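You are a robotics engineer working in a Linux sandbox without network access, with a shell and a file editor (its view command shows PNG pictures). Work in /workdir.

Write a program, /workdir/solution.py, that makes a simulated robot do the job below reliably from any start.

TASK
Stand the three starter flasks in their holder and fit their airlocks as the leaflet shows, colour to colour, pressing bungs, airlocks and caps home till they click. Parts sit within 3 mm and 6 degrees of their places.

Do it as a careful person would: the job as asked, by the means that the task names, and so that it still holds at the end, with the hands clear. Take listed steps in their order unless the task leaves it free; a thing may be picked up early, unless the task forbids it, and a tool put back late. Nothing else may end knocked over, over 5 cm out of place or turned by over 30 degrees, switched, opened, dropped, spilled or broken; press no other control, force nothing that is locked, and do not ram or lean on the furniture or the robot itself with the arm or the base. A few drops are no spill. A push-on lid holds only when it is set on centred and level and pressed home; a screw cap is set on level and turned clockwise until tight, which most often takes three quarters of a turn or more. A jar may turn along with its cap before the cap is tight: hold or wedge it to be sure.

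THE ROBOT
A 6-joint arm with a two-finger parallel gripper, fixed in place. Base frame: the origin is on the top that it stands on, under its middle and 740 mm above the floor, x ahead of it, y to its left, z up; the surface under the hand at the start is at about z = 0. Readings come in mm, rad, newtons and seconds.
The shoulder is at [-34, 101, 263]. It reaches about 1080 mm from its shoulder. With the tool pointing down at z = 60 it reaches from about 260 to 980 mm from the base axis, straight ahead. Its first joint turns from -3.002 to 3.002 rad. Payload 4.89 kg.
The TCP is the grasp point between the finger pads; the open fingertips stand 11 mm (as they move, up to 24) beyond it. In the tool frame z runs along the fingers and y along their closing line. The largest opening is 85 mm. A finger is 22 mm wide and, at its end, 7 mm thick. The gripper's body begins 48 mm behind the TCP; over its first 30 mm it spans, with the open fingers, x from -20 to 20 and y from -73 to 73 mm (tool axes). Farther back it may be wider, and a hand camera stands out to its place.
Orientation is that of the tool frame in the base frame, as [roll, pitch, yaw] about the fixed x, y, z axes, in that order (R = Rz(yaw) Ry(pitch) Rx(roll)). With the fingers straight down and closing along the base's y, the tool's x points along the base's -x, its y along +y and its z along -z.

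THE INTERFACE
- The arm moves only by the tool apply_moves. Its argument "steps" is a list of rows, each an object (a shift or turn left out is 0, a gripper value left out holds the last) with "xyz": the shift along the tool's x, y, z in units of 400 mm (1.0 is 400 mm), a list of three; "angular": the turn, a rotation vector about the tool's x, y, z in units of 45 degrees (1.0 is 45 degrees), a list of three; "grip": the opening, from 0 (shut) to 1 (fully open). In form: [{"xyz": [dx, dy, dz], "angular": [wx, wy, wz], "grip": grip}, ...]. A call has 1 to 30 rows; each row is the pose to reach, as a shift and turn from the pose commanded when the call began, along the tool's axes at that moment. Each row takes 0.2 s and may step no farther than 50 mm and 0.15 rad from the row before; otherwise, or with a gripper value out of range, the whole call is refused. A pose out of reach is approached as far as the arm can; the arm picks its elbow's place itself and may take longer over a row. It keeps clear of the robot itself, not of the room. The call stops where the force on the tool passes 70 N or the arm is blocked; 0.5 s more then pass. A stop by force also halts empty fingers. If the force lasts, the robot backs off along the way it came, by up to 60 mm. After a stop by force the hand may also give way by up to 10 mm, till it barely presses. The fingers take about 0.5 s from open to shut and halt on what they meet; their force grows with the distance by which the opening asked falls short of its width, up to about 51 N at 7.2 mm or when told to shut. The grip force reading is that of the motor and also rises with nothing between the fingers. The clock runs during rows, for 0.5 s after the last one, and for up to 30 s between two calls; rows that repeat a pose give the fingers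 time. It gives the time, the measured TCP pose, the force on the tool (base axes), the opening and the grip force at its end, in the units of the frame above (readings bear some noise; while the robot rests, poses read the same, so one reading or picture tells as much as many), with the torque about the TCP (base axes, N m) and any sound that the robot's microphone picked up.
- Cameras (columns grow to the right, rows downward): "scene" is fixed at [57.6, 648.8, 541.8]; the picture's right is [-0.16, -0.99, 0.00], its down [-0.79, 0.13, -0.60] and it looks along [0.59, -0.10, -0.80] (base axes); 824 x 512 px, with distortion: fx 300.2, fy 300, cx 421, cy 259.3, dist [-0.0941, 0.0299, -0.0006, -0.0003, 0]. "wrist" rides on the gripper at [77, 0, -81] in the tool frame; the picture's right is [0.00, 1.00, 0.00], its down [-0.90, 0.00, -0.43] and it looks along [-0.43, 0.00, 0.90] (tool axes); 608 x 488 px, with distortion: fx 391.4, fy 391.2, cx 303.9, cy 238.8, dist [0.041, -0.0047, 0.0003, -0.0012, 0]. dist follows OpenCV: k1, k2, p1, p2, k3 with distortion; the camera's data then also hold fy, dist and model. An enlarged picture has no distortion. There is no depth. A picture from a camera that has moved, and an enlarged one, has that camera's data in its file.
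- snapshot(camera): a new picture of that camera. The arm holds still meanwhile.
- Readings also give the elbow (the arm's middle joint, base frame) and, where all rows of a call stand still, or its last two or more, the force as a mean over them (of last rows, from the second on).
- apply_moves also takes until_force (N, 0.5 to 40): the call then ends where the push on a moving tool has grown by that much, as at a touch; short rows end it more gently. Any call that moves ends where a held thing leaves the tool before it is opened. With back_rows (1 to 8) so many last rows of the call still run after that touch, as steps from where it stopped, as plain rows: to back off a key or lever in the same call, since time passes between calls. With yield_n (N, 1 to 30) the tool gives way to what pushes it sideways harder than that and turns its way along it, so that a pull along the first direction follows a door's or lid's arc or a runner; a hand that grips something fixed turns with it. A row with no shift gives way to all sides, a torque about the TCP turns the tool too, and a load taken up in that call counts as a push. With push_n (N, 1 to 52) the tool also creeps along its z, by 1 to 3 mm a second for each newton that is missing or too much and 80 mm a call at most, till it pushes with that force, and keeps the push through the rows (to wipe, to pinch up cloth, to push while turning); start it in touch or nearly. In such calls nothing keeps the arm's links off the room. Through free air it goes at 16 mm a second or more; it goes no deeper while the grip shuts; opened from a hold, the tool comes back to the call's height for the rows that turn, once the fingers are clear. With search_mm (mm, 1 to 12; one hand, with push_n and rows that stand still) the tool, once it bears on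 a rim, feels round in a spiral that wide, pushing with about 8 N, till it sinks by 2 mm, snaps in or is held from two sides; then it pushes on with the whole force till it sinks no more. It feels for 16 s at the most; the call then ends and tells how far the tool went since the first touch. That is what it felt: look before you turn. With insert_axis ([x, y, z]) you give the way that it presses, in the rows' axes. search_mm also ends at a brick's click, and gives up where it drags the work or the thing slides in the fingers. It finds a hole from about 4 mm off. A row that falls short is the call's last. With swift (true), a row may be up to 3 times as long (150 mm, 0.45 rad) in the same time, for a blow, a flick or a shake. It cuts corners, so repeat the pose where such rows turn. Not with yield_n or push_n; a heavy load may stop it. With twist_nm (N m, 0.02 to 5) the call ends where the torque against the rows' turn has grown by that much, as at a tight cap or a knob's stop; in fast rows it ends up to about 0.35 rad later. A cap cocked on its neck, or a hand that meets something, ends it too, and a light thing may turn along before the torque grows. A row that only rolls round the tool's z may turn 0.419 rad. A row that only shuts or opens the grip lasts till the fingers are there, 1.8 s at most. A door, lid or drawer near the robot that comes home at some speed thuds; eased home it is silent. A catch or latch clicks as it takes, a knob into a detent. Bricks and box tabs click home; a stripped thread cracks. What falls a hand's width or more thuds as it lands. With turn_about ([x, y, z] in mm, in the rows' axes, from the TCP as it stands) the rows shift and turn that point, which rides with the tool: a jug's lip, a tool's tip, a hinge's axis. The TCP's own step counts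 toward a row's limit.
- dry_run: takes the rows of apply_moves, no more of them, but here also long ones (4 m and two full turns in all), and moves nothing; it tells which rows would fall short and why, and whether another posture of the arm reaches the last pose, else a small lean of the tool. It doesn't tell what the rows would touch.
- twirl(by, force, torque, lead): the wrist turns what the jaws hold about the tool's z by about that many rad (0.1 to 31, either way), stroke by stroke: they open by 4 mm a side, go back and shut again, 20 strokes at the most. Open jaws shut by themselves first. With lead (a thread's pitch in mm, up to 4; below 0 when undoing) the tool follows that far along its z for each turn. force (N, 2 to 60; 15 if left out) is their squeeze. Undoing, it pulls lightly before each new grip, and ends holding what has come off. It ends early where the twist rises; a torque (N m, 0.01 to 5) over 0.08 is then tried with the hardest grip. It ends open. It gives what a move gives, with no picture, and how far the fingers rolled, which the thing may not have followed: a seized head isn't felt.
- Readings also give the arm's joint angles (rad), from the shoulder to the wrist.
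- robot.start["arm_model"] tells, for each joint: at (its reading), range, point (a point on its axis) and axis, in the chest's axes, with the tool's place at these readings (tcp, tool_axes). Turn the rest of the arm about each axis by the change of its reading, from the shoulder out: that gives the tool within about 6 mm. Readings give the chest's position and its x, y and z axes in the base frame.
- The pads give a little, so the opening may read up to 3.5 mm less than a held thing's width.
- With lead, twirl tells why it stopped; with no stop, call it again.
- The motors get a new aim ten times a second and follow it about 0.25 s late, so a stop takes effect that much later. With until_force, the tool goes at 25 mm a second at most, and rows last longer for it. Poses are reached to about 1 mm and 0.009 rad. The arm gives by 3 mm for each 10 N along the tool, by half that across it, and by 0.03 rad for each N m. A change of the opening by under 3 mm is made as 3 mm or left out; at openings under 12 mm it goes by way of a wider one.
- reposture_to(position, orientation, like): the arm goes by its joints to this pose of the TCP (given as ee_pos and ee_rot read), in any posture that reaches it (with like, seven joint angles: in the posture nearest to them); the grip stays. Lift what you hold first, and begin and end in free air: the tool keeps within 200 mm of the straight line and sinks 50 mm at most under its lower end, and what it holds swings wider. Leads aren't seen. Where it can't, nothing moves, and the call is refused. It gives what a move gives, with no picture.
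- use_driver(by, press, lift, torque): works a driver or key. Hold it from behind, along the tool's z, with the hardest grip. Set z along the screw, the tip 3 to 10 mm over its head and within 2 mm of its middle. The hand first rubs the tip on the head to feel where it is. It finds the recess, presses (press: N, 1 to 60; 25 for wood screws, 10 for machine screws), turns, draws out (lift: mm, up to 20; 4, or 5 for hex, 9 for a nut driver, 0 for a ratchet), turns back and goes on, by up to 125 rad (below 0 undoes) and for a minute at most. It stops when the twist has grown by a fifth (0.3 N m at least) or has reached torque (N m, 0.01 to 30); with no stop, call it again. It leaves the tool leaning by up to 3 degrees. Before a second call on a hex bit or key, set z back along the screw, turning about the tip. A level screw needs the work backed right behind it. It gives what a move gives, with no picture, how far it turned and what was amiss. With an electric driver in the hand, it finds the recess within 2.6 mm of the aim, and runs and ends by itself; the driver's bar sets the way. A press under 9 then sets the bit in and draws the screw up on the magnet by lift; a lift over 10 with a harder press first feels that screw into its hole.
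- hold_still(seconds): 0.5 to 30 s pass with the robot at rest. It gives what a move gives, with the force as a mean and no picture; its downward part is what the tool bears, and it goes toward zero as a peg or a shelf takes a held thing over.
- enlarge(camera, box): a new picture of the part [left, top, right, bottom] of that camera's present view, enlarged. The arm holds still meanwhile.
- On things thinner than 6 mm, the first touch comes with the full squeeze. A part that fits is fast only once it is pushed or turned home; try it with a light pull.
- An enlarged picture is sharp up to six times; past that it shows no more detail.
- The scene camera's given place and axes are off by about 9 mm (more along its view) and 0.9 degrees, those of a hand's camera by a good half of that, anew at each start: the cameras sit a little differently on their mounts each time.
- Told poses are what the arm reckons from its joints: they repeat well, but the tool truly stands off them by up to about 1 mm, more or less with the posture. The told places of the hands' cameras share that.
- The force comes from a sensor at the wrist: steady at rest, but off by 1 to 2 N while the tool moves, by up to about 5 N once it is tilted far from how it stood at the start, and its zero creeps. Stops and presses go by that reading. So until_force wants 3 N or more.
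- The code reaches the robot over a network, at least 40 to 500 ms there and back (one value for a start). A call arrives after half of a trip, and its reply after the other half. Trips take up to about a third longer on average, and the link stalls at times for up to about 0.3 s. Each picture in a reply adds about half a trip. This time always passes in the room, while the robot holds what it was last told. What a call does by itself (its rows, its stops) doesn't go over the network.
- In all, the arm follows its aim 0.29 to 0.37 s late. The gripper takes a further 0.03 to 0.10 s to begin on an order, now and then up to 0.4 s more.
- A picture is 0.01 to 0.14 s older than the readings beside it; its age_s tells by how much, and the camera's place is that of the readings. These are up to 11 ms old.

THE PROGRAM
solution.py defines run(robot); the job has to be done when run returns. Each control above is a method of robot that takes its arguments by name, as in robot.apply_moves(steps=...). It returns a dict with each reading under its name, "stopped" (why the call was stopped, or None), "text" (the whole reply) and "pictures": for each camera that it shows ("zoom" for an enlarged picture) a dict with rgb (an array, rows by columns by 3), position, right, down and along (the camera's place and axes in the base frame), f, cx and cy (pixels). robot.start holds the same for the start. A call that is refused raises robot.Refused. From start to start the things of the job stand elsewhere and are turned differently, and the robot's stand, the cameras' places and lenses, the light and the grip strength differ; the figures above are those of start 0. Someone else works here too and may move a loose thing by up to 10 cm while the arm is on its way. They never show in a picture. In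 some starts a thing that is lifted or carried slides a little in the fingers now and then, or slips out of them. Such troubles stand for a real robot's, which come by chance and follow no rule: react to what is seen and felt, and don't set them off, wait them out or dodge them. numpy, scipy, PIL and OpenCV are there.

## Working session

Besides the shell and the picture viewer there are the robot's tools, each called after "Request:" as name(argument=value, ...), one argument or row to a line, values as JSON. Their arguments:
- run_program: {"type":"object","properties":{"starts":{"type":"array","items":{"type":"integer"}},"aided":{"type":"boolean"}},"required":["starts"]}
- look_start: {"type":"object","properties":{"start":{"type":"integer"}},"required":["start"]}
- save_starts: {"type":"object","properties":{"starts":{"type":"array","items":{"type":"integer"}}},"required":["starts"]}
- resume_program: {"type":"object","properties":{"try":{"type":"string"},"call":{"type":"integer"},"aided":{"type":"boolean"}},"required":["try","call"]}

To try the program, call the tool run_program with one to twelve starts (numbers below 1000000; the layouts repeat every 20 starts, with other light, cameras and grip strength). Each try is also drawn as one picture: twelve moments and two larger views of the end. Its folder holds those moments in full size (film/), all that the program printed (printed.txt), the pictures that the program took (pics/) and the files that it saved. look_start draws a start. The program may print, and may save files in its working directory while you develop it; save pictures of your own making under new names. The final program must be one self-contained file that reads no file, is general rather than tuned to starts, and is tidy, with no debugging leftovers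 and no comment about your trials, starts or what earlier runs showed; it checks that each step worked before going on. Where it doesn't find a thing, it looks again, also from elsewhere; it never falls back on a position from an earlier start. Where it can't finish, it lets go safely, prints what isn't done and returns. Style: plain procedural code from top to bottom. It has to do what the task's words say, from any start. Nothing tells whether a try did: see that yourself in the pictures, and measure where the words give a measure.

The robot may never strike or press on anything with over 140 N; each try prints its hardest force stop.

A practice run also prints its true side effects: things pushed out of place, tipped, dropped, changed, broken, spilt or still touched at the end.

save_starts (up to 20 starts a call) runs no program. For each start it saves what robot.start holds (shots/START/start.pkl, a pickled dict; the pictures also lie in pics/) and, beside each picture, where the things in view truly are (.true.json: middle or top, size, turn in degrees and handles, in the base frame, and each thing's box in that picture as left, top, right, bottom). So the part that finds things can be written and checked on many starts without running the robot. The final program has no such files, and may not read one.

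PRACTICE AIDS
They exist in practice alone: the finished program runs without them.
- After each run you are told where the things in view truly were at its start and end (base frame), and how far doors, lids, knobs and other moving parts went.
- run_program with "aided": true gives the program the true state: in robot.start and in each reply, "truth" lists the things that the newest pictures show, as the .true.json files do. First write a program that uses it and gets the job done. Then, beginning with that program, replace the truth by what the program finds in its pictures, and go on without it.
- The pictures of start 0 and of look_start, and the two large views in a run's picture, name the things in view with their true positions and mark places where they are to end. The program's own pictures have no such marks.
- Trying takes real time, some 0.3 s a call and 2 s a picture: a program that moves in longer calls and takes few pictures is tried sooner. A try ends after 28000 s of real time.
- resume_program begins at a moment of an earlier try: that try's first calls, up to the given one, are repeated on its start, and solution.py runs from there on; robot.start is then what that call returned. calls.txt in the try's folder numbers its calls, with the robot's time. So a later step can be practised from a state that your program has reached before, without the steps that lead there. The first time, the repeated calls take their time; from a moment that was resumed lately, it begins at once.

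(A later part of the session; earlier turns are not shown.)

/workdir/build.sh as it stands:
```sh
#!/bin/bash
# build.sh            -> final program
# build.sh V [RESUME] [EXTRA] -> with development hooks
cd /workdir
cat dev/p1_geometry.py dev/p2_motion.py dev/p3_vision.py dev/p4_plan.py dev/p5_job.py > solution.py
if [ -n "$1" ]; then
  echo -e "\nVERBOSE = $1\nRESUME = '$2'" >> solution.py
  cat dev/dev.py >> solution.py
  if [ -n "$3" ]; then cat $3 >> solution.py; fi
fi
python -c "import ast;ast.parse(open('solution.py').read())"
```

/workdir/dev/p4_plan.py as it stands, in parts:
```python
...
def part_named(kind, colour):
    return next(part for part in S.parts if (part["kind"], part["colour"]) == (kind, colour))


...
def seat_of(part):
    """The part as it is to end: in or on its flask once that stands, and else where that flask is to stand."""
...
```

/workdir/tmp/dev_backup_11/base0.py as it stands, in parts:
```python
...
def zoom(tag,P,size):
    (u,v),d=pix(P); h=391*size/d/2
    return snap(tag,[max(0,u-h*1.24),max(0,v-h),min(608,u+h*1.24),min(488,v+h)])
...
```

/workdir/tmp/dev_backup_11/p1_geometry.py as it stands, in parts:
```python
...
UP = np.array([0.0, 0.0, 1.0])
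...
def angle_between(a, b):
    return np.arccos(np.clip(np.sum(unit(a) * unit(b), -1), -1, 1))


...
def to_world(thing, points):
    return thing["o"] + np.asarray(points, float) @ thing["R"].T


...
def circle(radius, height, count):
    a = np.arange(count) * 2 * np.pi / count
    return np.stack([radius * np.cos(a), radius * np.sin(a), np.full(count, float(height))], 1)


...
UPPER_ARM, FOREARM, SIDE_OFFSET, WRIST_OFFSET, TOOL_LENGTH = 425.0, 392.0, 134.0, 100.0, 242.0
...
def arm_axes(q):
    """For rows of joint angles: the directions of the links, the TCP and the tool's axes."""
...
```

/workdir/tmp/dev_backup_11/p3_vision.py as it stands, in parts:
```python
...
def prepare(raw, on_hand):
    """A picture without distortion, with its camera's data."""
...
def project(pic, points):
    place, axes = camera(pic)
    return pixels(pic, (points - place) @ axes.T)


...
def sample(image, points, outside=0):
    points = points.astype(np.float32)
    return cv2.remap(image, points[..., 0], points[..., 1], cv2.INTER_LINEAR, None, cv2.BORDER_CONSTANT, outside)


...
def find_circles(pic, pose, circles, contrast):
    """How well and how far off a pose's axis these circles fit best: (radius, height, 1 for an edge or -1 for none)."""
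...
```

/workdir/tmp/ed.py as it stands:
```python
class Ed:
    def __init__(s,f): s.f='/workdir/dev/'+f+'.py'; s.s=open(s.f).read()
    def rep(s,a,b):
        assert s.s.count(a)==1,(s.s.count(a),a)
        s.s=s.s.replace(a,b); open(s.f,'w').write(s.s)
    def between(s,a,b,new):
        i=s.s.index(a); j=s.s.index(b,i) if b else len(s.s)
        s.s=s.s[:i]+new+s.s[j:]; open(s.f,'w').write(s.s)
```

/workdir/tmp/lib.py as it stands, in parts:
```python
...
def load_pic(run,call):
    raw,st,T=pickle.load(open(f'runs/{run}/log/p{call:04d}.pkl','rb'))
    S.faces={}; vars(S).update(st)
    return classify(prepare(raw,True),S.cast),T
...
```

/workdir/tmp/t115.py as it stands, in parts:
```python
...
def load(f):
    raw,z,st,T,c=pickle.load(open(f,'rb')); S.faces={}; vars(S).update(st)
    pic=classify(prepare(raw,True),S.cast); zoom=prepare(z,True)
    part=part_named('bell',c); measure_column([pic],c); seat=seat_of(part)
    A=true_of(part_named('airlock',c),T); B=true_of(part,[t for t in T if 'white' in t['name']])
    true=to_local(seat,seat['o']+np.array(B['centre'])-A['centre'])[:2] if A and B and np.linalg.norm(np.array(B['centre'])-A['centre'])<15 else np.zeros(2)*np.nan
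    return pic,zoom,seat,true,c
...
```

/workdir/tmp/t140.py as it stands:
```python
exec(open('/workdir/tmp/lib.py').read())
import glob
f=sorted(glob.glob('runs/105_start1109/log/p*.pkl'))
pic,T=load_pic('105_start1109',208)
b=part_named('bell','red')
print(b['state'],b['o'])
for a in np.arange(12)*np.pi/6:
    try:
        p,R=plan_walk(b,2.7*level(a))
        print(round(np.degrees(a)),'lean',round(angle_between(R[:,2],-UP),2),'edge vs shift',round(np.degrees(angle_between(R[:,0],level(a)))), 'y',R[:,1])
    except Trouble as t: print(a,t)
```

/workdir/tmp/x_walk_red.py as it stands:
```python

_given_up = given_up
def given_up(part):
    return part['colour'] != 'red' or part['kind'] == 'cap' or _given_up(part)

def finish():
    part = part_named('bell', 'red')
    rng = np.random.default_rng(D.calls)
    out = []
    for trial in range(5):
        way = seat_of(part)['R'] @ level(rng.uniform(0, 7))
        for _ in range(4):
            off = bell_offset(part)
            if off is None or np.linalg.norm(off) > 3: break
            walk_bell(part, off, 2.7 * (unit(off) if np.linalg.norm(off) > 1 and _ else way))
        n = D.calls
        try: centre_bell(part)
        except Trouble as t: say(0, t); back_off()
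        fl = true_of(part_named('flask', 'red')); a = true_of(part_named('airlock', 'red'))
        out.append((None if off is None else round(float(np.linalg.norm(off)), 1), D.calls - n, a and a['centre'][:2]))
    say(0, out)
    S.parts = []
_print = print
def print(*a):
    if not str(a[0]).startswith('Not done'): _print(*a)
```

Request:
run_program(
  starts=[1149,1169,1189,1209],
  aided=true,
)

```text
start 1149: the program crashed; ended at 399 s after 222 calls; force stops 0; side effects: none; picture: runs/109_start1149/film.png
truly, at the start (base frame, mm): red taped flask middle [904.0, -85.0, 70.0], turned -175.0 degrees; white airlock bell middle [525.0, -476.0, 21.0], turned -167.0 degrees; yellow taped flask middle [1037.0, -117.0, 70.0], turned 100.0 degrees; white airlock bell middle [748.0, -169.0, 21.0], turned -38.0 degrees; blue taped flask middle [1069.0, -354.0, 70.0], turned -149.0 degrees; white airlock bell middle [501.0, -253.0, 21.0], turned -67.0 degrees; red bung middle [653.0, -303.0, 16.0], turned 33.0 degrees; red banded airlock middle [484.0, -562.0, 17.0], turned -3.0 degrees; red dust cap middle [665.0, -598.0, 6.0], turned -126.0 degrees; yellow bung middle [699.0, -95.0, 16.0], turned 103.0 degrees; yellow banded airlock middle [717.0, -383.0, 17.0], turned -153.0 degrees; yellow dust cap middle [847.0, -357.0, 6.0], turned 3.0 degrees; blue bung middle [552.0, -53.0, 16.0], turned -100.0 degrees; blue banded airlock middle [924.0, -418.0, 17.0], turned 167.0 degrees; blue dust cap middle [555.0, -344.0, 6.0], turned 172.0 degrees; grain hopper middle [315.0, -322.0, 50.0], turned -90.0 degrees
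truly, at the end (base frame, mm): red taped flask middle [967.0, -256.0, 76.0], turned -102.0 degrees; white airlock bell middle [525.0, -476.0, 21.0], turned -167.0 degrees; yellow taped flask middle [1037.0, -117.0, 70.0], turned 100.0 degrees; white airlock bell middle [963.0, -258.0, 185.0], turned -2.0 degrees; blue taped flask middle [1069.0, -354.0, 70.0], turned -149.0 degrees; white airlock bell middle [501.0, -253.0, 21.0], turned -67.0 degrees; red bung middle [967.0, -256.0, 142.0], turned -151.0 degrees; red banded airlock middle [967.0, -256.0, 177.0], turned 127.0 degrees; red dust cap middle [665.0, -598.0, 6.0], turned -126.0 degrees; yellow bung middle [699.0, -95.0, 16.0], turned 103.0 degrees; yellow banded airlock middle [717.0, -383.0, 17.0], turned -153.0 degrees; yellow dust cap middle [847.0, -357.0, 6.0], turned 3.0 degrees; blue bung middle [552.0, -53.0, 16.0], turned -100.0 degrees; blue banded airlock middle [924.0, -418.0, 17.0], turned 167.0 degrees; blue dust cap middle [555.0, -344.0, 6.0], turned 172.0 degrees; airlock leaflet middle [973.0, -557.0, 133.0], turned 180.0 degrees
Traceback (most recent call last):
  File "solution.py", line 2038, in run
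    _run(robot)
    ~~~~^^^^^^^
  File "solution.py", line 1941, in run
    finish()
    ~~~~~~^^
  File "solution.py", line 2086, in finish
    off = bell_offset(part)
  File "solution.py", line 1982, in new
    out = old(*a, **k)
  File "solution.py", line 1417, in bell_offset
    for pic in view(on_axis(seat, 50), 200, along=axis_of(seat)):
               ~~~~^^^^^^^^^^^^^^^^^^^^^^^^^^^^^^^^^^^^^^^^^^^^^
  File "solution.py", line 1306, in view
    travel(*viewpoint(target, nearness * distance, sides, along))
    ~~~~~~^^^^^^^^^^^^^^^^^^^^^^^^^^^^^^^^^^^^^^^^^^^^^^^^^^^^^^^
  File "solution.py", line 469, in travel
    route = find_route(joints_for(S.aim_p, S.aim_R), joints_for(p, R))
  File "solution.py", line 426, in find_route
    nodes = np.vstack([nodes, way_stations(ends, spread, count)])
                              ~~~~~~~~~~~~^^^^^^^^^^^^^^^^^^^^^
  File "solution.py", line 397, in way_stations
    p[:, 2] = S.random.uniform(min(arm_axes(ends)[1][:, 2]), 480, count)
              ~~~~~~~~~~~~~~~~^^^^^^^^^^^^^^^^^^^^^^^^^^^^^^^^^^^^^^^^^^
  File "numpy/random/_generator.pyx", line 1096, in numpy.random._generator.Generator.uniform
OverflowError: high - low range exceeds valid bounds

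start 1169: the program ran to its end; ended at 579 s after 345 calls; force stops 0; side effects: none; picture: runs/109_start1169/film.png
truly, at the start (base frame, mm): red taped flask middle [904.0, -85.0, 70.0], turned -175.0 degrees; white airlock bell middle [525.0, -476.0, 21.0], turned -167.0 degrees; yellow taped flask middle [1037.0, -117.0, 70.0], turned 100.0 degrees; white airlock bell middle [748.0, -169.0, 21.0], turned -38.0 degrees; blue taped flask middle [1069.0, -354.0, 70.0], turned -149.0 degrees; white airlock bell middle [501.0, -253.0, 21.0], turned -67.0 degrees; red bung middle [653.0, -303.0, 16.0], turned 33.0 degrees; red banded airlock middle [484.0, -562.0, 17.0], turned -3.0 degrees; red dust cap middle [665.0, -598.0, 6.0], turned -126.0 degrees; yellow bung middle [699.0, -95.0, 16.0], turned 103.0 degrees; yellow banded airlock middle [717.0, -383.0, 17.0], turned -153.0 degrees; yellow dust cap middle [847.0, -357.0, 6.0], turned 3.0 degrees; blue bung middle [552.0, -53.0, 16.0], turned -100.0 degrees; blue banded airlock middle [924.0, -418.0, 17.0], turned 167.0 degrees; blue dust cap middle [555.0, -344.0, 6.0], turned 172.0 degrees
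truly, at the end (base frame, mm): red taped flask middle [967.0, -256.0, 76.0], turned -59.0 degrees; white airlock bell middle [967.0, -254.0, 185.0], turned 141.0 degrees; yellow taped flask middle [1037.0, -117.0, 70.0], turned 100.0 degrees; white airlock bell middle [748.0, -169.0, 21.0], turned -38.0 degrees; blue taped flask middle [1069.0, -354.0, 70.0], turned -149.0 degrees; white airlock bell middle [501.0, -253.0, 21.0], turned -67.0 degrees; red bung middle [967.0, -256.0, 142.0], turned -149.0 degrees; red banded airlock middle [967.0, -256.0, 177.0], turned 128.0 degrees; red dust cap middle [665.0, -598.0, 6.0], turned -126.0 degrees; yellow bung middle [699.0, -95.0, 16.0], turned 103.0 degrees; yellow banded airlock middle [717.0, -383.0, 17.0], turned -153.0 degrees; yellow dust cap middle [847.0, -357.0, 6.0], turned 3.0 degrees; blue bung middle [552.0, -53.0, 16.0], turned -100.0 degrees; blue banded airlock middle [924.0, -418.0, 17.0], turned 167.0 degrees; blue dust cap middle [555.0, -344.0, 6.0], turned 172.0 degrees; airlock leaflet middle [973.0, -557.0, 133.0], turned 180.0 degrees
[(3.6, 24, [967.0, -256.0]), (3.5, 15, [967.0, -256.0]), (3.2, 15, [967.0, -256.0]), (3.6, 15, [967.0, -256.0]), (3.2, 29, [967.0, -256.0])]

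start 1189: the program ran to its end; ended at 477 s after 289 calls; force stops 0; side effects: none; picture: runs/109_start1189/film.png
truly, at the start (base frame, mm): red taped flask middle [904.0, -85.0, 70.0], turned -175.0 degrees; white airlock bell middle [525.0, -476.0, 21.0], turned -167.0 degrees; yellow taped flask middle [1037.0, -117.0, 70.0], turned 100.0 degrees; white airlock bell middle [748.0, -169.0, 21.0], turned -38.0 degrees; blue taped flask middle [1069.0, -354.0, 70.0], turned -149.0 degrees; white airlock bell middle [501.0, -253.0, 21.0], turned -67.0 degrees; red bung middle [653.0, -303.0, 16.0], turned 33.0 degrees; red banded airlock middle [484.0, -562.0, 17.0], turned -3.0 degrees; red dust cap middle [665.0, -598.0, 6.0], turned -126.0 degrees; yellow bung middle [699.0, -95.0, 16.0], turned 103.0 degrees; yellow banded airlock middle [717.0, -383.0, 17.0], turned -153.0 degrees; yellow dust cap middle [847.0, -357.0, 6.0], turned 3.0 degrees; blue bung middle [552.0, -53.0, 16.0], turned -100.0 degrees; blue banded airlock middle [924.0, -418.0, 17.0], turned 167.0 degrees; blue dust cap middle [555.0, -344.0, 6.0], turned 172.0 degrees; grain hopper middle [315.0, -322.0, 50.0], turned -90.0 degrees
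truly, at the end (base frame, mm): red taped flask middle [968.0, -257.0, 76.0], turned -73.0 degrees; white airlock bell middle [525.0, -476.0, 21.0], turned -167.0 degrees; yellow taped flask middle [1037.0, -117.0, 70.0], turned 100.0 degrees; white airlock bell middle [748.0, -169.0, 21.0], turned -38.0 degrees; blue taped flask middle [1069.0, -354.0, 70.0], turned -149.0 degrees; white airlock bell middle [967.0, -258.0, 185.0], turned 67.0 degrees; red bung middle [968.0, -257.0, 142.0], turned -159.0 degrees; red banded airlock middle [968.0, -257.0, 177.0], turned 47.0 degrees; red dust cap middle [665.0, -598.0, 6.0], turned -126.0 degrees; yellow bung middle [699.0, -95.0, 16.0], turned 103.0 degrees; yellow banded airlock middle [717.0, -383.0, 17.0], turned -153.0 degrees; yellow dust cap middle [847.0, -357.0, 6.0], turned 3.0 degrees; blue bung middle [552.0, -53.0, 16.0], turned -100.0 degrees; blue banded airlock middle [924.0, -418.0, 17.0], turned 167.0 degrees; blue dust cap middle [555.0, -344.0, 6.0], turned 172.0 degrees; airlock leaflet middle [973.0, -557.0, 133.0], turned 180.0 degrees
[(3.5, 15, [968.0, -257.0]), (3.4, 15, [968.0, -257.0]), (3.2, 26, [968.0, -257.0]), (3.0, 15, [968.0, -257.0]), (3.7, 15, [968.0, -257.0])]

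start 1209: the program ran to its end; ended at 289 s after 156 calls; force stops 0; side effects: none; picture: runs/109_start1209/film.png
truly, at the start (base frame, mm): red taped flask middle [904.0, -85.0, 70.0], turned -175.0 degrees; white airlock bell middle [525.0, -476.0, 21.0], turned -167.0 degrees; yellow taped flask middle [1037.0, -117.0, 70.0], turned 100.0 degrees; white airlock bell middle [748.0, -169.0, 21.0], turned -38.0 degrees; blue taped flask middle [1069.0, -354.0, 70.0], turned -149.0 degrees; white airlock bell middle [501.0, -253.0, 21.0], turned -67.0 degrees; red bung middle [653.0, -303.0, 16.0], turned 33.0 degrees; red banded airlock middle [484.0, -562.0, 17.0], turned -3.0 degrees; red dust cap middle [665.0, -598.0, 6.0], turned -126.0 degrees; yellow bung middle [699.0, -95.0, 16.0], turned 103.0 degrees; yellow banded airlock middle [717.0, -383.0, 17.0], turned -153.0 degrees; yellow dust cap middle [847.0, -357.0, 6.0], turned 3.0 degrees; blue bung middle [552.0, -53.0, 16.0], turned -100.0 degrees; blue banded airlock middle [924.0, -418.0, 17.0], turned 167.0 degrees; blue dust cap middle [555.0, -344.0, 6.0], turned 172.0 degrees
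truly, at the end (base frame, mm): red taped flask middle [967.0, -257.0, 76.0], turned -111.0 degrees; white airlock bell middle [966.0, -257.0, 185.0], turned 129.0 degrees; yellow taped flask middle [1037.0, -117.0, 70.0], turned 100.0 degrees; white airlock bell middle [748.0, -169.0, 21.0], turned -38.0 degrees; blue taped flask middle [1069.0, -354.0, 70.0], turned -149.0 degrees; white airlock bell middle [501.0, -253.0, 21.0], turned -67.0 degrees; red bung middle [967.0, -257.0, 142.0], turned 138.0 degrees; red banded airlock middle [967.0, -257.0, 177.0], turned 125.0 degrees; red dust cap middle [665.0, -598.0, 6.0], turned -126.0 degrees; yellow bung middle [699.0, -95.0, 16.0], turned 103.0 degrees; yellow banded airlock middle [717.0, -383.0, 17.0], turned -153.0 degrees; yellow dust cap middle [847.0, -357.0, 6.0], turned 3.0 degrees; blue bung middle [552.0, -53.0, 16.0], turned -100.0 degrees; blue banded airlock middle [924.0, -418.0, 17.0], turned 167.0 degrees; blue dust cap middle [555.0, -344.0, 6.0], turned 172.0 degrees; airlock leaflet middle [973.0, -557.0, 133.0], turned 180.0 degrees
bell: there is no room to take it
[(None, 3, [967.0, -257.0]), (None, 3, [967.0, -257.0]), (None, 3, [967.0, -257.0]), (None, 3, [967.0, -257.0]), (None, 3, [967.0, -257.0])]
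```

```bash
cd /workdir && tail -22 runs/109_start1149/full.txt | cut -c1-230; grep -h WALK runs/109_*/full.txt | cut -c1-110; tail -22 runs/109_start1209/full.txt | cut -c1-200; ls runs/109_start1209/pics | tail -5
```

```text
    201 t367.7 n4  p [ 949.7 -240.9  270. ] off [-0.7  0.2 -0.2] F [-0.1  0.6  0.5] T [-0.04, 0.0, -0.04] w 29.9  
    202 t368.9 n1  p [ 950.3 -241.1  246.1] off [-0.7  0.1 -0.3] F [0.7 0.3 0.4] T [0.0, 0.11, -0.04] w 30.4  
    203 t370.5 n1 {'until_force': 3} p [ 950.5 -241.6  229.8] off [-0.5 -0.4  0.3] F [0.6 0.9 0.7] T [-0.08, 0.11, -0.06] w 30.4  
    204 t371.6 n1 {'until_force': 3} p [ 950.2 -240.5  224.5] off [-0.6  0.1 -0.4] F [0.5 0.4 0.9] T [-0.03, 0.11, -0.04] w 30.4  
    205 t372.7 n1  p [ 950.4 -241.2  224.6] off [-0.4 -0.6  0.4] F [-0.1  1.2  2.4] T [-0.07, -0.02, -0.02] w 30.4  
    206 t373.8 n1  p [ 950.3 -240.8  224.4] off [-0.5 -0.2  0.9] F [0.  0.9 2.7] T [-0.04, 0.03, -0.02] w 30.4  
    207 t376.2 n7  p [ 952.2 -238.4  224.1] off [-0.2 -0.1  0.6] F [-0.2  0.1  3. ] T [-0.02, -0.02, -0.02] w 30.4  
    208 t377.9 n4  p [ 953.2 -239.6  224.6] off [-0.4 -0.2 -0.4] F [-0.1  0.3  1.1] T [0.0, 0.02, -0.04] w 30.4  
    209 t379.4 n3  p [ 953.4 -239.4  270. ] off [-0.3 -0.  -1. ] F [-0.2  0.5  0.3] T [-0.04, -0.01, -0.03] w 29.9  
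    210 t381.9 n3  p [ 932.8 -276.2  314.1] off [ 0.   0.3 -0.4] F [0.6 1.7 0.3] T [-0.21, 0.13, -0.05] w 29.9  
  WALK red from [ 1.5 -0.8] moved [1.4 0.2] finger y at 14 F [-0.2  0.1  3. ]
  OFFSET red 212 [-2.4 -1.8  0. ] 3.0 true [-3. -2.  0.]
    213 t385.7 n3  p [ 953.3 -238.6  269.8] off [-0.2 -0.3 -0.4] F [0.1 0.4 0.3] T [-0.03, 0.03, -0.03] w 29.9  
    214 t386.8 n1  p [ 953.6 -238.8  246.8] off [-0.2 -0.7  0.2] F [0.1 0.4 0.7] T [-0.01, 0.05, -0.01] w 30.4  
    215 t388.4 n1 {'until_force': 3} p [ 953.3 -237.6  228.6] off [-0.3 -0.  -0.4] F [0.4 0.6 0.7] T [-0.03, 0.08, -0.01] w 30.4  
    216 t389.6 n1 {'until_force': 3} p [ 953.4 -238.8  225.5] off [-0.4 -0.5 -0. ] F [0.4 0.5 0.6] T [-0.03, 0.09, -0.03] w 30.4  
    217 t390.7 n1  p [ 953.4 -238.6  224.6] off [-0.4 -0.3 -0.2] F [-0.1  0.5  0.7] T [-0.03, 0.03, -0.01] w 30.4  
    218 t391.8 n1  p [ 953.4 -238.6  224.4] off [-0.4 -0.3  0.3] F [-0.4  0.3  2.6] T [-0.02, 0.0, -0.01] w 30.4  
    219 t392.9 n1  p [ 953.4 -238.6  224.3] off [-0.4 -0.3  0.9] F [0.  0.2 3.3] T [-0.02, 0.03, -0.03] w 30.4  
    220 t395.3 n7  p [ 955.8 -236.9  224.3] off [-0.3 -0.4  0.9] F [1.1 0.3 3.1] T [-0.05, -0.01, 0.04] w 30.4  
    221 t397.0 n4  p [ 956.7 -238.1  224.2] off [-0.4 -0.3 -0.7] F [-0.2  0.5  1.8] T [-0.07, 0.03, -0.02] w 30.4  
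    222 t398.5 n3  p [ 956.6 -238.1  270.1] off [-0.5 -0.4 -0.8] F [0.  0.1 0.1] T [0.01, 0.03, -0.03] w 29.9  
  WALK red from [0.2 1.3] moved [0.6 1.6] finger y at -43 F [0.6 0.  3.4]
  WALK red from [-3.1 -0. ] moved [1.8 0.4] finger y at 166 F [1.1 1.  2.5]
  WALK red from [-1.   0.7] moved [2.7 0.2] finger y at 166 F [0.6 1.2 3. ]
  WALK red from [1.8 0. ] moved [1.2 1.6] finger y at 166 F [1.5 1.1 3.8]
  WALK red from [-3.6 -0. ] moved [ 1.5 -1. ] finger y at 38 F [1.5 1.8 3.7]
  WALK red from [-2.2  0. ] moved [ 1.  -1.1] finger y at 61 F [1.4 0.9 2.7]
  WALK red from [ 1.5 -0.8] moved [1.4 0.2] finger y at 14 F [-0.2  0.1  3. ]
  WALK red from [-0.3  0.5] moved [2.1 0.4] finger y at 166 F [0.3 0.7 2.5]
  WALK red from [ 2. -0.] moved [ 1.4 -1.1] finger y at -167 F [ 0.3 -0.1  1.7]
  WALK red from [-3.4 -0. ] moved [-0.2  0.1] finger y at 0 F [ 0.3 -0.1  1.7]
  WALK red from [-3.6  0. ] moved [ 3.  -0.4] finger y at 14 F [0.9 0.4 2.8]
  WALK red from [0.2 0.8] moved [2.4 0.6] finger y at 166 F [0.2 0.5 2.7]
  WALK red from [ 3. -0.] moved [ 0.4 -0.8] finger y at 166 F [0.6 0.2 3.6]
  WALK red from [-3.5  0. ] moved [ 2.5 -0.2] finger y at 14 F [ 1.7 -0.4  2.3]
  WALK red from [0.5 0.6] moved [2.1 1.1] finger y at 166 F [0.3 0.5 3.7]
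  WALK red from [-3.4  0. ] moved [ 2.7 -0.6] finger y at 13 F [ 0.2 -0.5  2.2]
  WALK red from [ 0.8 -0.5] moved [ 0.2 -1.1] finger y at -137 F [ 1.8 -0.9  4. ]
  WALK red from [ 1.8 -0. ] moved [ 1.8 -0.2] finger y at 166 F [ 0.7 -0.4  2.7]
  WALK red from [-3.8  0. ] moved [ 2.6 -0.1] finger y at 14 F [ 0.9 -0.1  2.1]
  WALK red from [-0.2 -1.4] moved [ 1.6 -0. ] finger y at -13 F [ 0.2 -1.5  4.3]
  WALK red from [ 2. -0.] moved [ 1.1 -0.6] finger y at -167 F [ 1.2 -0.9  3.1]
  WALK red from [-3.2  0. ] moved [ 1.7 -1.4] finger y at 38 F [0.7 0.8 1.8]
  WALK red from [-2.  0.] moved [1.1 1.6] finger y at 120 F [ 0.7 -1.8  4. ]
  WALK red from [0.2 1.7] moved [2.6 0.4] finger y at 166 F [ 1.1 -0.4  2.7]
  WALK red from [-3.2 -0. ] moved [ 2.  -0.4] finger y at 14 F [ 0.9 -0.7  1.1]
  WALK red from [ 0.  -1.3] moved [ 2.9 -0.5] finger y at 14 F [ 0.9 -0.8  2.7]
  WALK red from [-3.4 -0. ] moved [2.1 1.2] finger y at 142 F [ 0.7 -0.6  2.5]
  WALK red from [ 0.7 -1.3] moved [ 2.  -0.3] finger y at 14 F [1.  0.  2.2]
  WALK red from [-3.5  0. ] moved [2.1 1.5] finger y at 142 F [ 0.5 -1.1  2. ]
  WALK red from [-2. -0.] moved [ 2.  -1.3] finger y at 38 F [ 0.9 -0.4  1.9]
  WALK red from [-0.9 -0.7] moved [1.6 1.3] finger y at 142 F [ 0.7 -1.1  2. ]
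  WALK red from [0.7 0.6] moved [1.5 1.5] finger y at 142 F [ 0.6 -0.3  1.8]
  WALK red from [-3.  0.] moved [2.6 0.3] finger y at 14 F [ 1.2 -0.6  1.5]
  WALK red from [0.2 0.1] moved [ 0.6 -1.5] finger y at 60 F [ 0.4 -0.7  1.7]
  WALK red from [1.6 0. ] moved [2.1 0.3] finger y at 14 F [0.3 0.3 1.1]
  WALK red from [-3.5  0. ] moved [2.7 0.2] finger y at 166 F [ 0.7 -0.6  1.6]
  FLASK red 126 [ 1.1 -0. ] 1.1 true [-0.4 -0.5] [967.0, -257.0, 76.0] 0 bell [966.0, -257.0, 185.0]
    127 t270.4 n9  p [ 912.8 -257.1  308.3] off [-0.8  0.2 -0.3] F [-0.5  0.7  0.9] T [-0.12, -0.02, -0.06] w 40.0  
  OFFSET red 129 None None true [-1. -0.  0.]
    130 t272.4 n1  p [ 913.1 -257.8  308.2] off [-0.5 -0.5 -0.4] F [0.1 0.8 0.6] T [-0.11, 0.05, -0.07] w 40.0  
  OFFSET red 132 None None true [-1. -0.  0.]
    133 t274.4 n1  p [ 913.1 -257.8  308.2] off [-0.5 -0.5 -0.4] F [0.1 0.3 0.6] T [-0.06, 0.05, -0.04] w 40.0  
  OFFSET red 135 None None true [-1. -0.  0.]
    136 t276.3 n1  p [ 913.1 -257.8  308.2] off [-0.5 -0.5 -0.4] F [0.2 0.9 0.8] T [-0.13, 0.07, -0.08] w 40.0  
  OFFSET red 138 None None true [-1. -0.  0.]
    139 t278.4 n1  p [ 913.1 -257.8  308.2] off [-0.5 -0.5 -0.4] F [0.1 0.5 0.7] T [-0.09, 0.05, -0.06] w 40.0  
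  OFFSET red 141 None None true [-1. -0.  0.]
    142 t280.3 n1  p [ 913.1 -257.8  308.2] off [-0.5 -0.5 -0.4] F [-0.2  0.4  0.8] T [-0.07, 0.02, -0.05] w 40.0  
  OFFSET red 144 None None true [-1. -0.  0.]
    145 t282.2 n1  p [ 913.1 -257.8  308.2] off [-0.5 -0.5 -0.4] F [0.  0.7 0.8] T [-0.11, 0.04, -0.07] w 40.0  
  OFFSET red 147 None None true [-1. -0.  0.]
    148 t284.1 n1  p [ 913.1 -257.8  308.2] off [-0.5 -0.5 -0.4] F [0.1 0.5 0.9] T [-0.08, 0.06, -0.05] w 40.0  
  OFFSET red 150 None None true [-1. -0.  0.]
    151 t286.0 n1  p [ 913.1 -257.8  308.2] off [-0.5 -0.5 -0.4] F [-0.1  0.6  0.8] T [-0.1, 0.04, -0.06] w 40.0  
  OFFSET red 153 None None true [-1. -0.  0.]
    154 t288.0 n1  p [ 913.1 -257.8  308.2] off [-0.5 -0.5 -0.4] F [0.2 0.6 0.9] T [-0.1, 0.08, -0.06] w 40.0  
  OFFSET red 156 None None true [-1. -0.  0.]
[(None, 3, [967.0, -257.0]), (None, 3, [967.0, -257.0]), (None, 3, [967.0, -257.0]), (None, 3, [967.0, -257.0]), (None, 3, [967.0, -257.0])]
181_zoom.png
183_wrist.json
183_wrist.png
184_zoom.json
184_zoom.png
```

```bash
cd /workdir && python - <<'E'
import sys
sys.path.insert(0,'/workdir/tmp')
from ed import Ed
e=Ed('p1_geometry')
e.rep('''with the elbow up; NaN where a pose is out of reach."""''','''with the elbow up; they are out of range where a pose is out of reach."""''')
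e.rep('''    with np.errstate(invalid="ignore"):
        base = np.arctan2(w[..., 1], w[..., 0]) - np.arcsin(SIDE_OFFSET / np.hypot(w[..., 0], w[..., 1]))
        ahead = np.stack([np.cos(base), np.sin(base), 0 * base], -1)
        dip = np.arctan2(-np.sum(z * ahead, -1), -z[..., 2])
        wrist = np.cos(dip)[..., None] * ahead - np.sin(dip)[..., None] * UP
        out, up = np.sum((w - WRIST_OFFSET * wrist) * ahead, -1), (w - WRIST_OFFSET * wrist)[..., 2]
        elbow = np.arccos((out ** 2 + up ** 2 - UPPER_ARM ** 2 - FOREARM ** 2) / (2 * UPPER_ARM * FOREARM))
        shoulder = np.arctan2(out, up) - np.arctan2(FOREARM * np.sin(elbow), UPPER_ARM + FOREARM * np.cos(elbow))
        swing = np.arccos(np.sum(z * np.cross(UP, ahead), -1))
''','''    with np.errstate(invalid="ignore"):
        base = np.arctan2(w[..., 1], w[..., 0]) - np.arcsin(SIDE_OFFSET / np.hypot(w[..., 0], w[..., 1]))
    ahead = np.stack([np.cos(base), np.sin(base), 0 * base], -1)
    dip = np.arctan2(-np.sum(z * ahead, -1), -z[..., 2])
    wrist = np.cos(dip)[..., None] * ahead - np.sin(dip)[..., None] * UP
    out, up = np.sum((w - WRIST_OFFSET * wrist) * ahead, -1), (w - WRIST_OFFSET * wrist)[..., 2]
    elbow = np.arccos(np.clip((out ** 2 + up ** 2 - UPPER_ARM ** 2 - FOREARM ** 2) / (2 * UPPER_ARM * FOREARM), -1, 1))
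    shoulder = np.arctan2(out, up) - np.arctan2(FOREARM * np.sin(elbow), UPPER_ARM + FOREARM * np.cos(elbow))
    swing = angle_between(z, np.cross(UP, ahead))
''')
e=Ed('p2_motion')
e.rep('S.random.uniform(min(arm_axes(ends)[1][:, 2]), 480, count)','S.random.uniform(min(*arm_axes(ends)[1][:, 2], 400), 480, count)')
E
grep -n "joints_for\|isnan\|isfinite" dev/p*.py | cut -c1-170; python tmp/t140.py | head -3; python - <<'E'
import cv2,glob,numpy as np
a=[cv2.imread(f) for f in (sorted(glob.glob('/workdir/runs/109_start1209/pics/*zoom.png'))[0],sorted(glob.glob('/workdir/runs/109_start1209/pics/*zoom.png'))[-1],sorted(glob.glob('/workdir/runs/109_start1189/pics/*zoom.png'))[-1])]
print([x.shape for x in a])
cv2.imwrite('/workdir/tmp/a.png',np.hstack([cv2.resize(x,(500,400)) for x in a]))
E
```

```text
dev/p1_geometry.py:222:def joints_for(p, R):
dev/p2_motion.py:100:    q = joints_for(p, R)
dev/p2_motion.py:159:    if abs(S.joints - joints_for(S.p, S.R)).max() > 1:
dev/p2_motion.py:161:    route = find_route(joints_for(S.aim_p, S.aim_R), joints_for(p, R))
dev/p2_motion.py:189:    q = joints_for(p, R)
dev/p2_motion.py:190:    cost = np.linalg.norm((q - joints_for(S.aim_p, S.aim_R)) * JOINT_LEVER, axis=1) + 900 * tilts
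dev/p4_plan.py:91:    q = joints_for(p, R)
dev/p4_plan.py:124:    if pose is part and np.isfinite(cost[i]):  # it may stay as close to things as it is now
dev/p4_plan.py:125:        least = min(least, clearance(joints_for(p[i:i + 1], R[i:i + 1]), width, grasp, supports)[0][0] - 2)
dev/p4_plan.py:127:        live = np.isfinite(cost)
dev/p4_plan.py:131:    live = np.isfinite(cost)
dev/p4_plan.py:139:            detours = np.linalg.norm((joints_for(p, R) - joints_for(S.aim_p, S.aim_R)) * JOINT_LEVER, axis=1)
fitted [ 967.49 -257.19  163.3 ]
0 lean 0.25 edge vs shift 26 y [ 0.42 -0.87  0.25]
30 lean 0.25 edge vs shift 0 y [ 0.49 -0.84  0.24]
[(486, 608, 3), (486, 608, 3), (486, 608, 3)]
```

View /workdir/tmp/a.png

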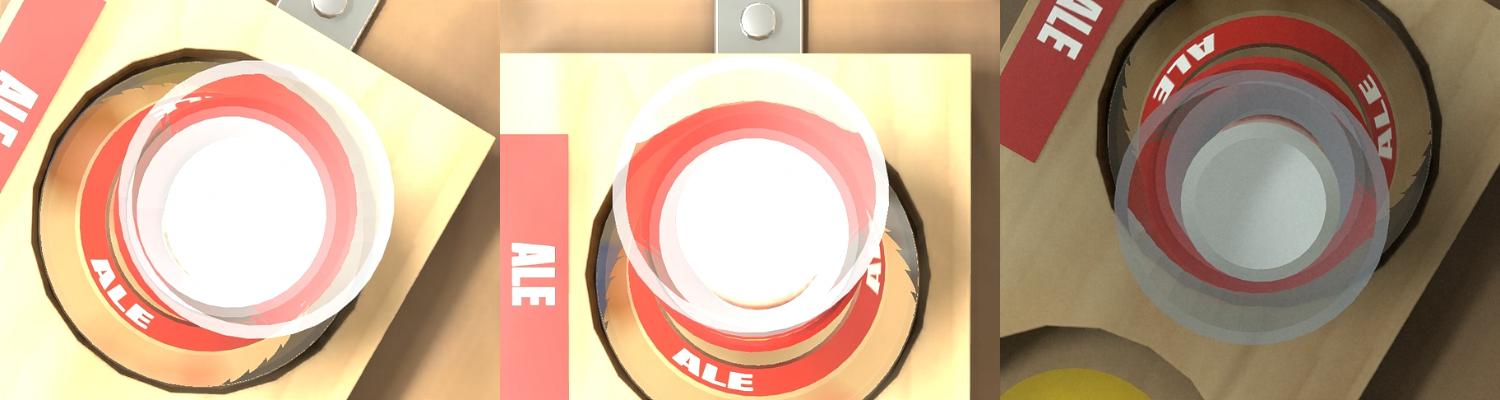

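```bash
cd /workdir && grep -c "OFFSET" runs/10[3567]_*/full.txt | awk -F: '{s+=$2} END {print s}'; grep "OFFSET.*None" runs/10[0-9]_*/full.txt | cut -d: -f1 | uniq -c; cat runs/109_start1209/pics/184_zoom.json; echo; head -5 runs/109_start1209/calls.txt; tail -3 runs/109_start1209/calls.txt; ls runs/109_start1209/log | tail -3
```

```text
135
      3 runs/103_start1094/full.txt
      3 runs/103_start1095/full.txt
      3 runs/103_start1098/full.txt
      3 runs/103_start1099/full.txt
      3 runs/103_start1100/full.txt
      3 runs/103_start1104/full.txt
     11 runs/109_start1209/full.txt
{"position": [950.1, -257.4, 412.6], "right": [0.0062, -1.0, 0.0026], "down": [-0.9996, -0.0062, 0.0283], "along": [-0.0283, -0.0029, -0.9996], "f": 1833.4, "cx": 331.2, "cy": 476.1, "age_s": 0.096}
1 1.2 s apply_moves
2 1.4 s snapshot
3 7.1 s apply_moves
4 7.3 s snapshot
5 14.7 s apply_moves
154 288.0 s apply_moves
155 288.2 s snapshot
156 288.5 s enlarge
p0149.pkl
p0152.pkl
p0155.pkl
```

```bash
cd /workdir && grep "OFFSET.*None" runs/103_start109[45]/full.txt; cat > tmp/t141.py <<'E'
exec(open('/workdir/tmp/lib.py').read())
import glob,re,json
def zooms(pats):
    for run in sorted(sum([glob.glob('runs/'+a+'_*') for a in pats],[])):
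        if not os.path.exists(run+'/full.txt'): continue
        L=re.findall(r'OFFSET (\w+) (\d+) (None|\[.*?\]) (\S+) true (None|\[.*?\])',open(run+'/full.txt').read())
        Z=sorted(glob.glob(run+'/pics/*_zoom.png'),key=lambda f:int(os.path.basename(f).split('_')[0]))
        if len(Z)!=len(L): print('skip',run,len(Z),len(L)); continue
        for (c,call,out,n,true),z in zip(L,Z):
            pic,T=load_pic(run[5:],int(call)-1)
            raw=json.load(open(z[:-4]+'.json')); raw['rgb']=cv2.imread(z)[:,:,::-1]
            yield run[5:],c,int(call),out,true,prepare(raw,True),seat_of(part_named('bell',c))
if __name__=='__main__':
  for run,c,call,out,true,zoom,seat in zooms(sys.argv[1:]):
    rim=find_circles(zoom,seat,((17.05,60,1),),25)[1]
    s=dict(seat,o=seat['o']+rim)
    fit,top=find_circles(zoom,s,((9,42,1),(11,40,1),(8,42,-1),(10,41,-1)),8)
    white=np.mean(sample(zoom['rgb'],project(zoom,to_world(s,circle(5,42,24)))[None]).min(-1)>248)
    if fit<1.1 or white>0.1: print(run,c,call,'fit %.2f white %.2f'%(fit,white),top[:2],'true',true)
E
python tmp/t141.py 103 105 106 107 109
```

```text
runs/103_start1094/full.txt:  OFFSET blue 162 None None true [ 136.  127. -164.]
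runs/103_start1094/full.txt:  OFFSET yellow 179 None None true [ -98.7   80.5 -166. ]
runs/103_start1094/full.txt:  OFFSET red 197 None None true [-126.  130. -164.]
runs/103_start1095/full.txt:  OFFSET blue 166 None None true [  89.9 -104.  -164. ]
runs/103_start1095/full.txt:  OFFSET yellow 189 None None true [ -99.7  411.5 -166. ]
runs/103_start1095/full.txt:  OFFSET red 211 None None true [-139.1  274.  -164. ]
103_start1094 blue 162 fit 0.45 white 0.00 [0.6 2. ] true [ 136.  127. -164.]
103_start1094 yellow 179 fit 0.31 white 0.00 [-2.    2.79] true [ -98.7   80.5 -166. ]
103_start1094 red 197 fit 0.26 white 0.00 [ 1.6 -5.4] true [-126.  130. -164.]
103_start1095 blue 166 fit 0.40 white 0.00 [1.2 2.2] true [  89.9 -104.  -164. ]
103_start1095 yellow 189 fit 0.29 white 0.00 [-3.2   1.39] true [ -99.7  411.5 -166. ]
103_start1095 red 211 fit 0.26 white 0.00 [-0.81  4.8 ] true [-139.1  274.  -164. ]
103_start1098 blue 249 fit 0.43 white 0.00 [1.4 1.8] true [   6.  153. -164.]
103_start1098 yellow 269 fit 0.29 white 0.00 [-2.  -0.2] true [  47.4  353.4 -167. ]
103_start1098 red 291 fit 0.28 white 0.00 [-3. -3.] true [ 240. -132. -164.]
103_start1099 blue 179 fit 0.37 white 0.00 [2.  1.8] true [ -46.1  121.  -164. ]
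103_start1099 yellow 202 fit 0.23 white 0.00 [-1.2  1.2] true [-170.7  129.6 -166. ]
103_start1099 red 227 fit 0.27 white 0.00 [-0.6  0.4] true [  50.  343. -164.]
103_start1100 blue 193 fit 0.38 white 0.00 [ 1.8 -0.4] true [ 162.  135. -164.]
103_start1100 yellow 210 fit 0.28 white 0.00 [-1.8   2.79] true [   3.3  224.5 -166. ]
103_start1100 red 232 fit 0.25 white 0.00 [-3.81  5.39] true [  59.  452. -164.]
103_start1104 red 172 fit 0.26 white 0.00 [-3.4 -2.8] true [-464. -243. -164.]
103_start1104 yellow 195 fit 0.26 white 0.00 [ 0.8 -1.6] true [-378.5  -47.6 -166. ]
103_start1104 blue 218 fit 0.39 white 0.00 [-0.6 -0.8] true [ -79.  -23. -164.]
106_start1124 blue 291 fit 1.43 white 0.12 [-0.8 -1. ] true [-1. -1.  0.]
106_start1128 blue 224 fit 1.43 white 0.33 [-0.4  0.2] true [-1. -0.  0.]
106_start1128 red 275 fit 1.43 white 0.25 [-0.6  0. ] true [-1. -0.  0.]
107_start1148 blue 210 fit 1.52 white 0.38 [-0.2  0.2] true [-0. -0.  0.]
107_start1148 yellow 245 fit 1.56 white 0.25 [1.4 0.8] true [1.4 0.5 0. ]
109_start1169 red 208 fit 1.52 white 0.25 [0. 1.] true [-0.  1.  0.]
109_start1169 red 243 fit 1.46 white 0.17 [-0.4  0.8] true [-0.  1.  0.]
109_start1169 red 274 fit 1.46 white 0.21 [0.2 3.8] true [1. 4. 0.]
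109_start1169 red 316 fit 1.51 white 0.33 [-1.8  2.6] true [-2.  3.  0.]
109_start1209 red 122 fit 0.61 white 1.00 [-1.6 -0.8] true [-1.  0.  0.]
109_start1209 red 129 fit 0.75 white 1.00 [-1.4 -0.8] true [-1. -0.  0.]
109_start1209 red 132 fit 0.63 white 1.00 [-1.4 -0.4] true [-1. -0.  0.]
109_start1209 red 135 fit 0.39 white 1.00 [ 3.8 -1.8] true [-1. -0.  0.]
109_start1209 red 138 fit 0.68 white 1.00 [-1.4 -0.6] true [-1. -0.  0.]
109_start1209 red 141 fit 0.47 white 1.00 [-1.4 -0.6] true [-1. -0.  0.]
109_start1209 red 144 fit 0.74 white 1.00 [-1.4 -0.8] true [-1. -0.  0.]
109_start1209 red 147 fit 0.47 white 1.00 [-1.4 -0.6] true [-1. -0.  0.]
109_start1209 red 150 fit 0.75 white 1.00 [-1.4 -0.8] true [-1. -0.  0.]
109_start1209 red 153 fit 0.61 white 1.00 [-1.4 -0.6] true [-1. -0.  0.]
109_start1209 red 156 fit 0.72 white 1.00 [-1.4 -0.6] true [-1. -0.  0.]
```

```bash
cd /workdir && cat > tmp/t142.py <<'E'
__name__='x'
exec(open('/workdir/tmp/t141.py').read())
for run,c,call,out,true,zoom,seat in zooms(['109_start1209'[:3]]):
    if '1209' not in run: continue
    rim=find_circles(zoom,seat,((17.05,60,1),),25)
    s=dict(seat,o=seat['o']+rim[1])
    res=[find_circles(zoom,s,cs,k) for cs,k in ((((11,40,1),(8,42,-1),(10,41,-1)),8),(((11,40,1),(8,42,-1),(10,41,-1)),3),(((11,40,1),(9.5,42,-1)),8))]
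    print(call,'rim %.2f'%rim[0],rim[1][:2],*['%.2f %s'%(f,t[:2]) for f,t in res],true)
E
python tmp/t142.py
```

```text
122 rim 0.98 [-0.2 -0.4] 0.56 [-1.6 -0.8] 0.53 [-1.6 -0.8] 0.60 [-1.4 -0.6] [-1.  0.  0.]
129 rim 0.94 [-0.2  0.2] 0.71 [-1.4 -0.8] 0.61 [-1.4 -0.8] 0.74 [-1.4 -0.8] [-1. -0.  0.]
132 rim 0.89 [-0.2 -0. ] 0.59 [-1.4 -0.6] 0.57 [-1.2 -0.6] 0.64 [-1.4 -0.6] [-1. -0.  0.]
135 rim 0.72 [-5.4  0.4] 0.35 [ 3.8 -2. ] 0.32 [ 3.8 -0.8] 0.42 [3.2 1.6] [-1. -0.  0.]
138 rim 0.90 [-0.2 -0. ] 0.64 [-1.4 -0.6] 0.60 [-1.4 -0.8] 0.67 [-1.4 -0.6] [-1. -0.  0.]
141 rim 0.84 [-0.2 -0. ] 0.43 [-1.4 -0.6] 0.41 [-1.2 -0.6] 0.47 [-1.4 -0.8] [-1. -0.  0.]
144 rim 0.93 [-0.2 -0. ] 0.70 [-1.4 -0.8] 0.64 [-1.4 -0.8] 0.73 [-1.4 -0.8] [-1. -0.  0.]
147 rim 0.83 [-0.2 -0. ] 0.43 [-1.4 -0.6] 0.41 [-1.4 -0.6] 0.47 [-1.4 -0.6] [-1. -0.  0.]
150 rim 0.95 [-0.2 -0. ] 0.71 [-1.4 -0.8] 0.63 [-1.6 -1. ] 0.76 [-1.4 -0.8] [-1. -0.  0.]
153 rim 0.88 [-0.2 -0. ] 0.56 [-1.4 -0.6] 0.54 [-1.4 -0.6] 0.60 [-1.4 -0.6] [-1. -0.  0.]
156 rim 0.92 [-0.2 -0. ] 0.68 [-1.4 -0.6] 0.61 [-1.4 -0.8] 0.72 [-1.4 -0.6] [-1. -0.  0.]
```

```bash
cd /workdir && python - <<'E'
import sys
sys.path.insert(0,'/workdir/tmp')
from ed import Ed
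e=Ed('p5_job')
e.rep('''        if fit > 0.95:
''','''        glaring = np.median(sample(zoom["rgb"], project(zoom, to_world(seat, circle(5, 42, 24)))[None])) > 248
        if fit > (0.5 if glaring else 0.95):  # a glare hides the inner one of its two edges
''')
E
./build.sh 0 "" tmp/x_walk_red.py
```

```text
(no output)
```

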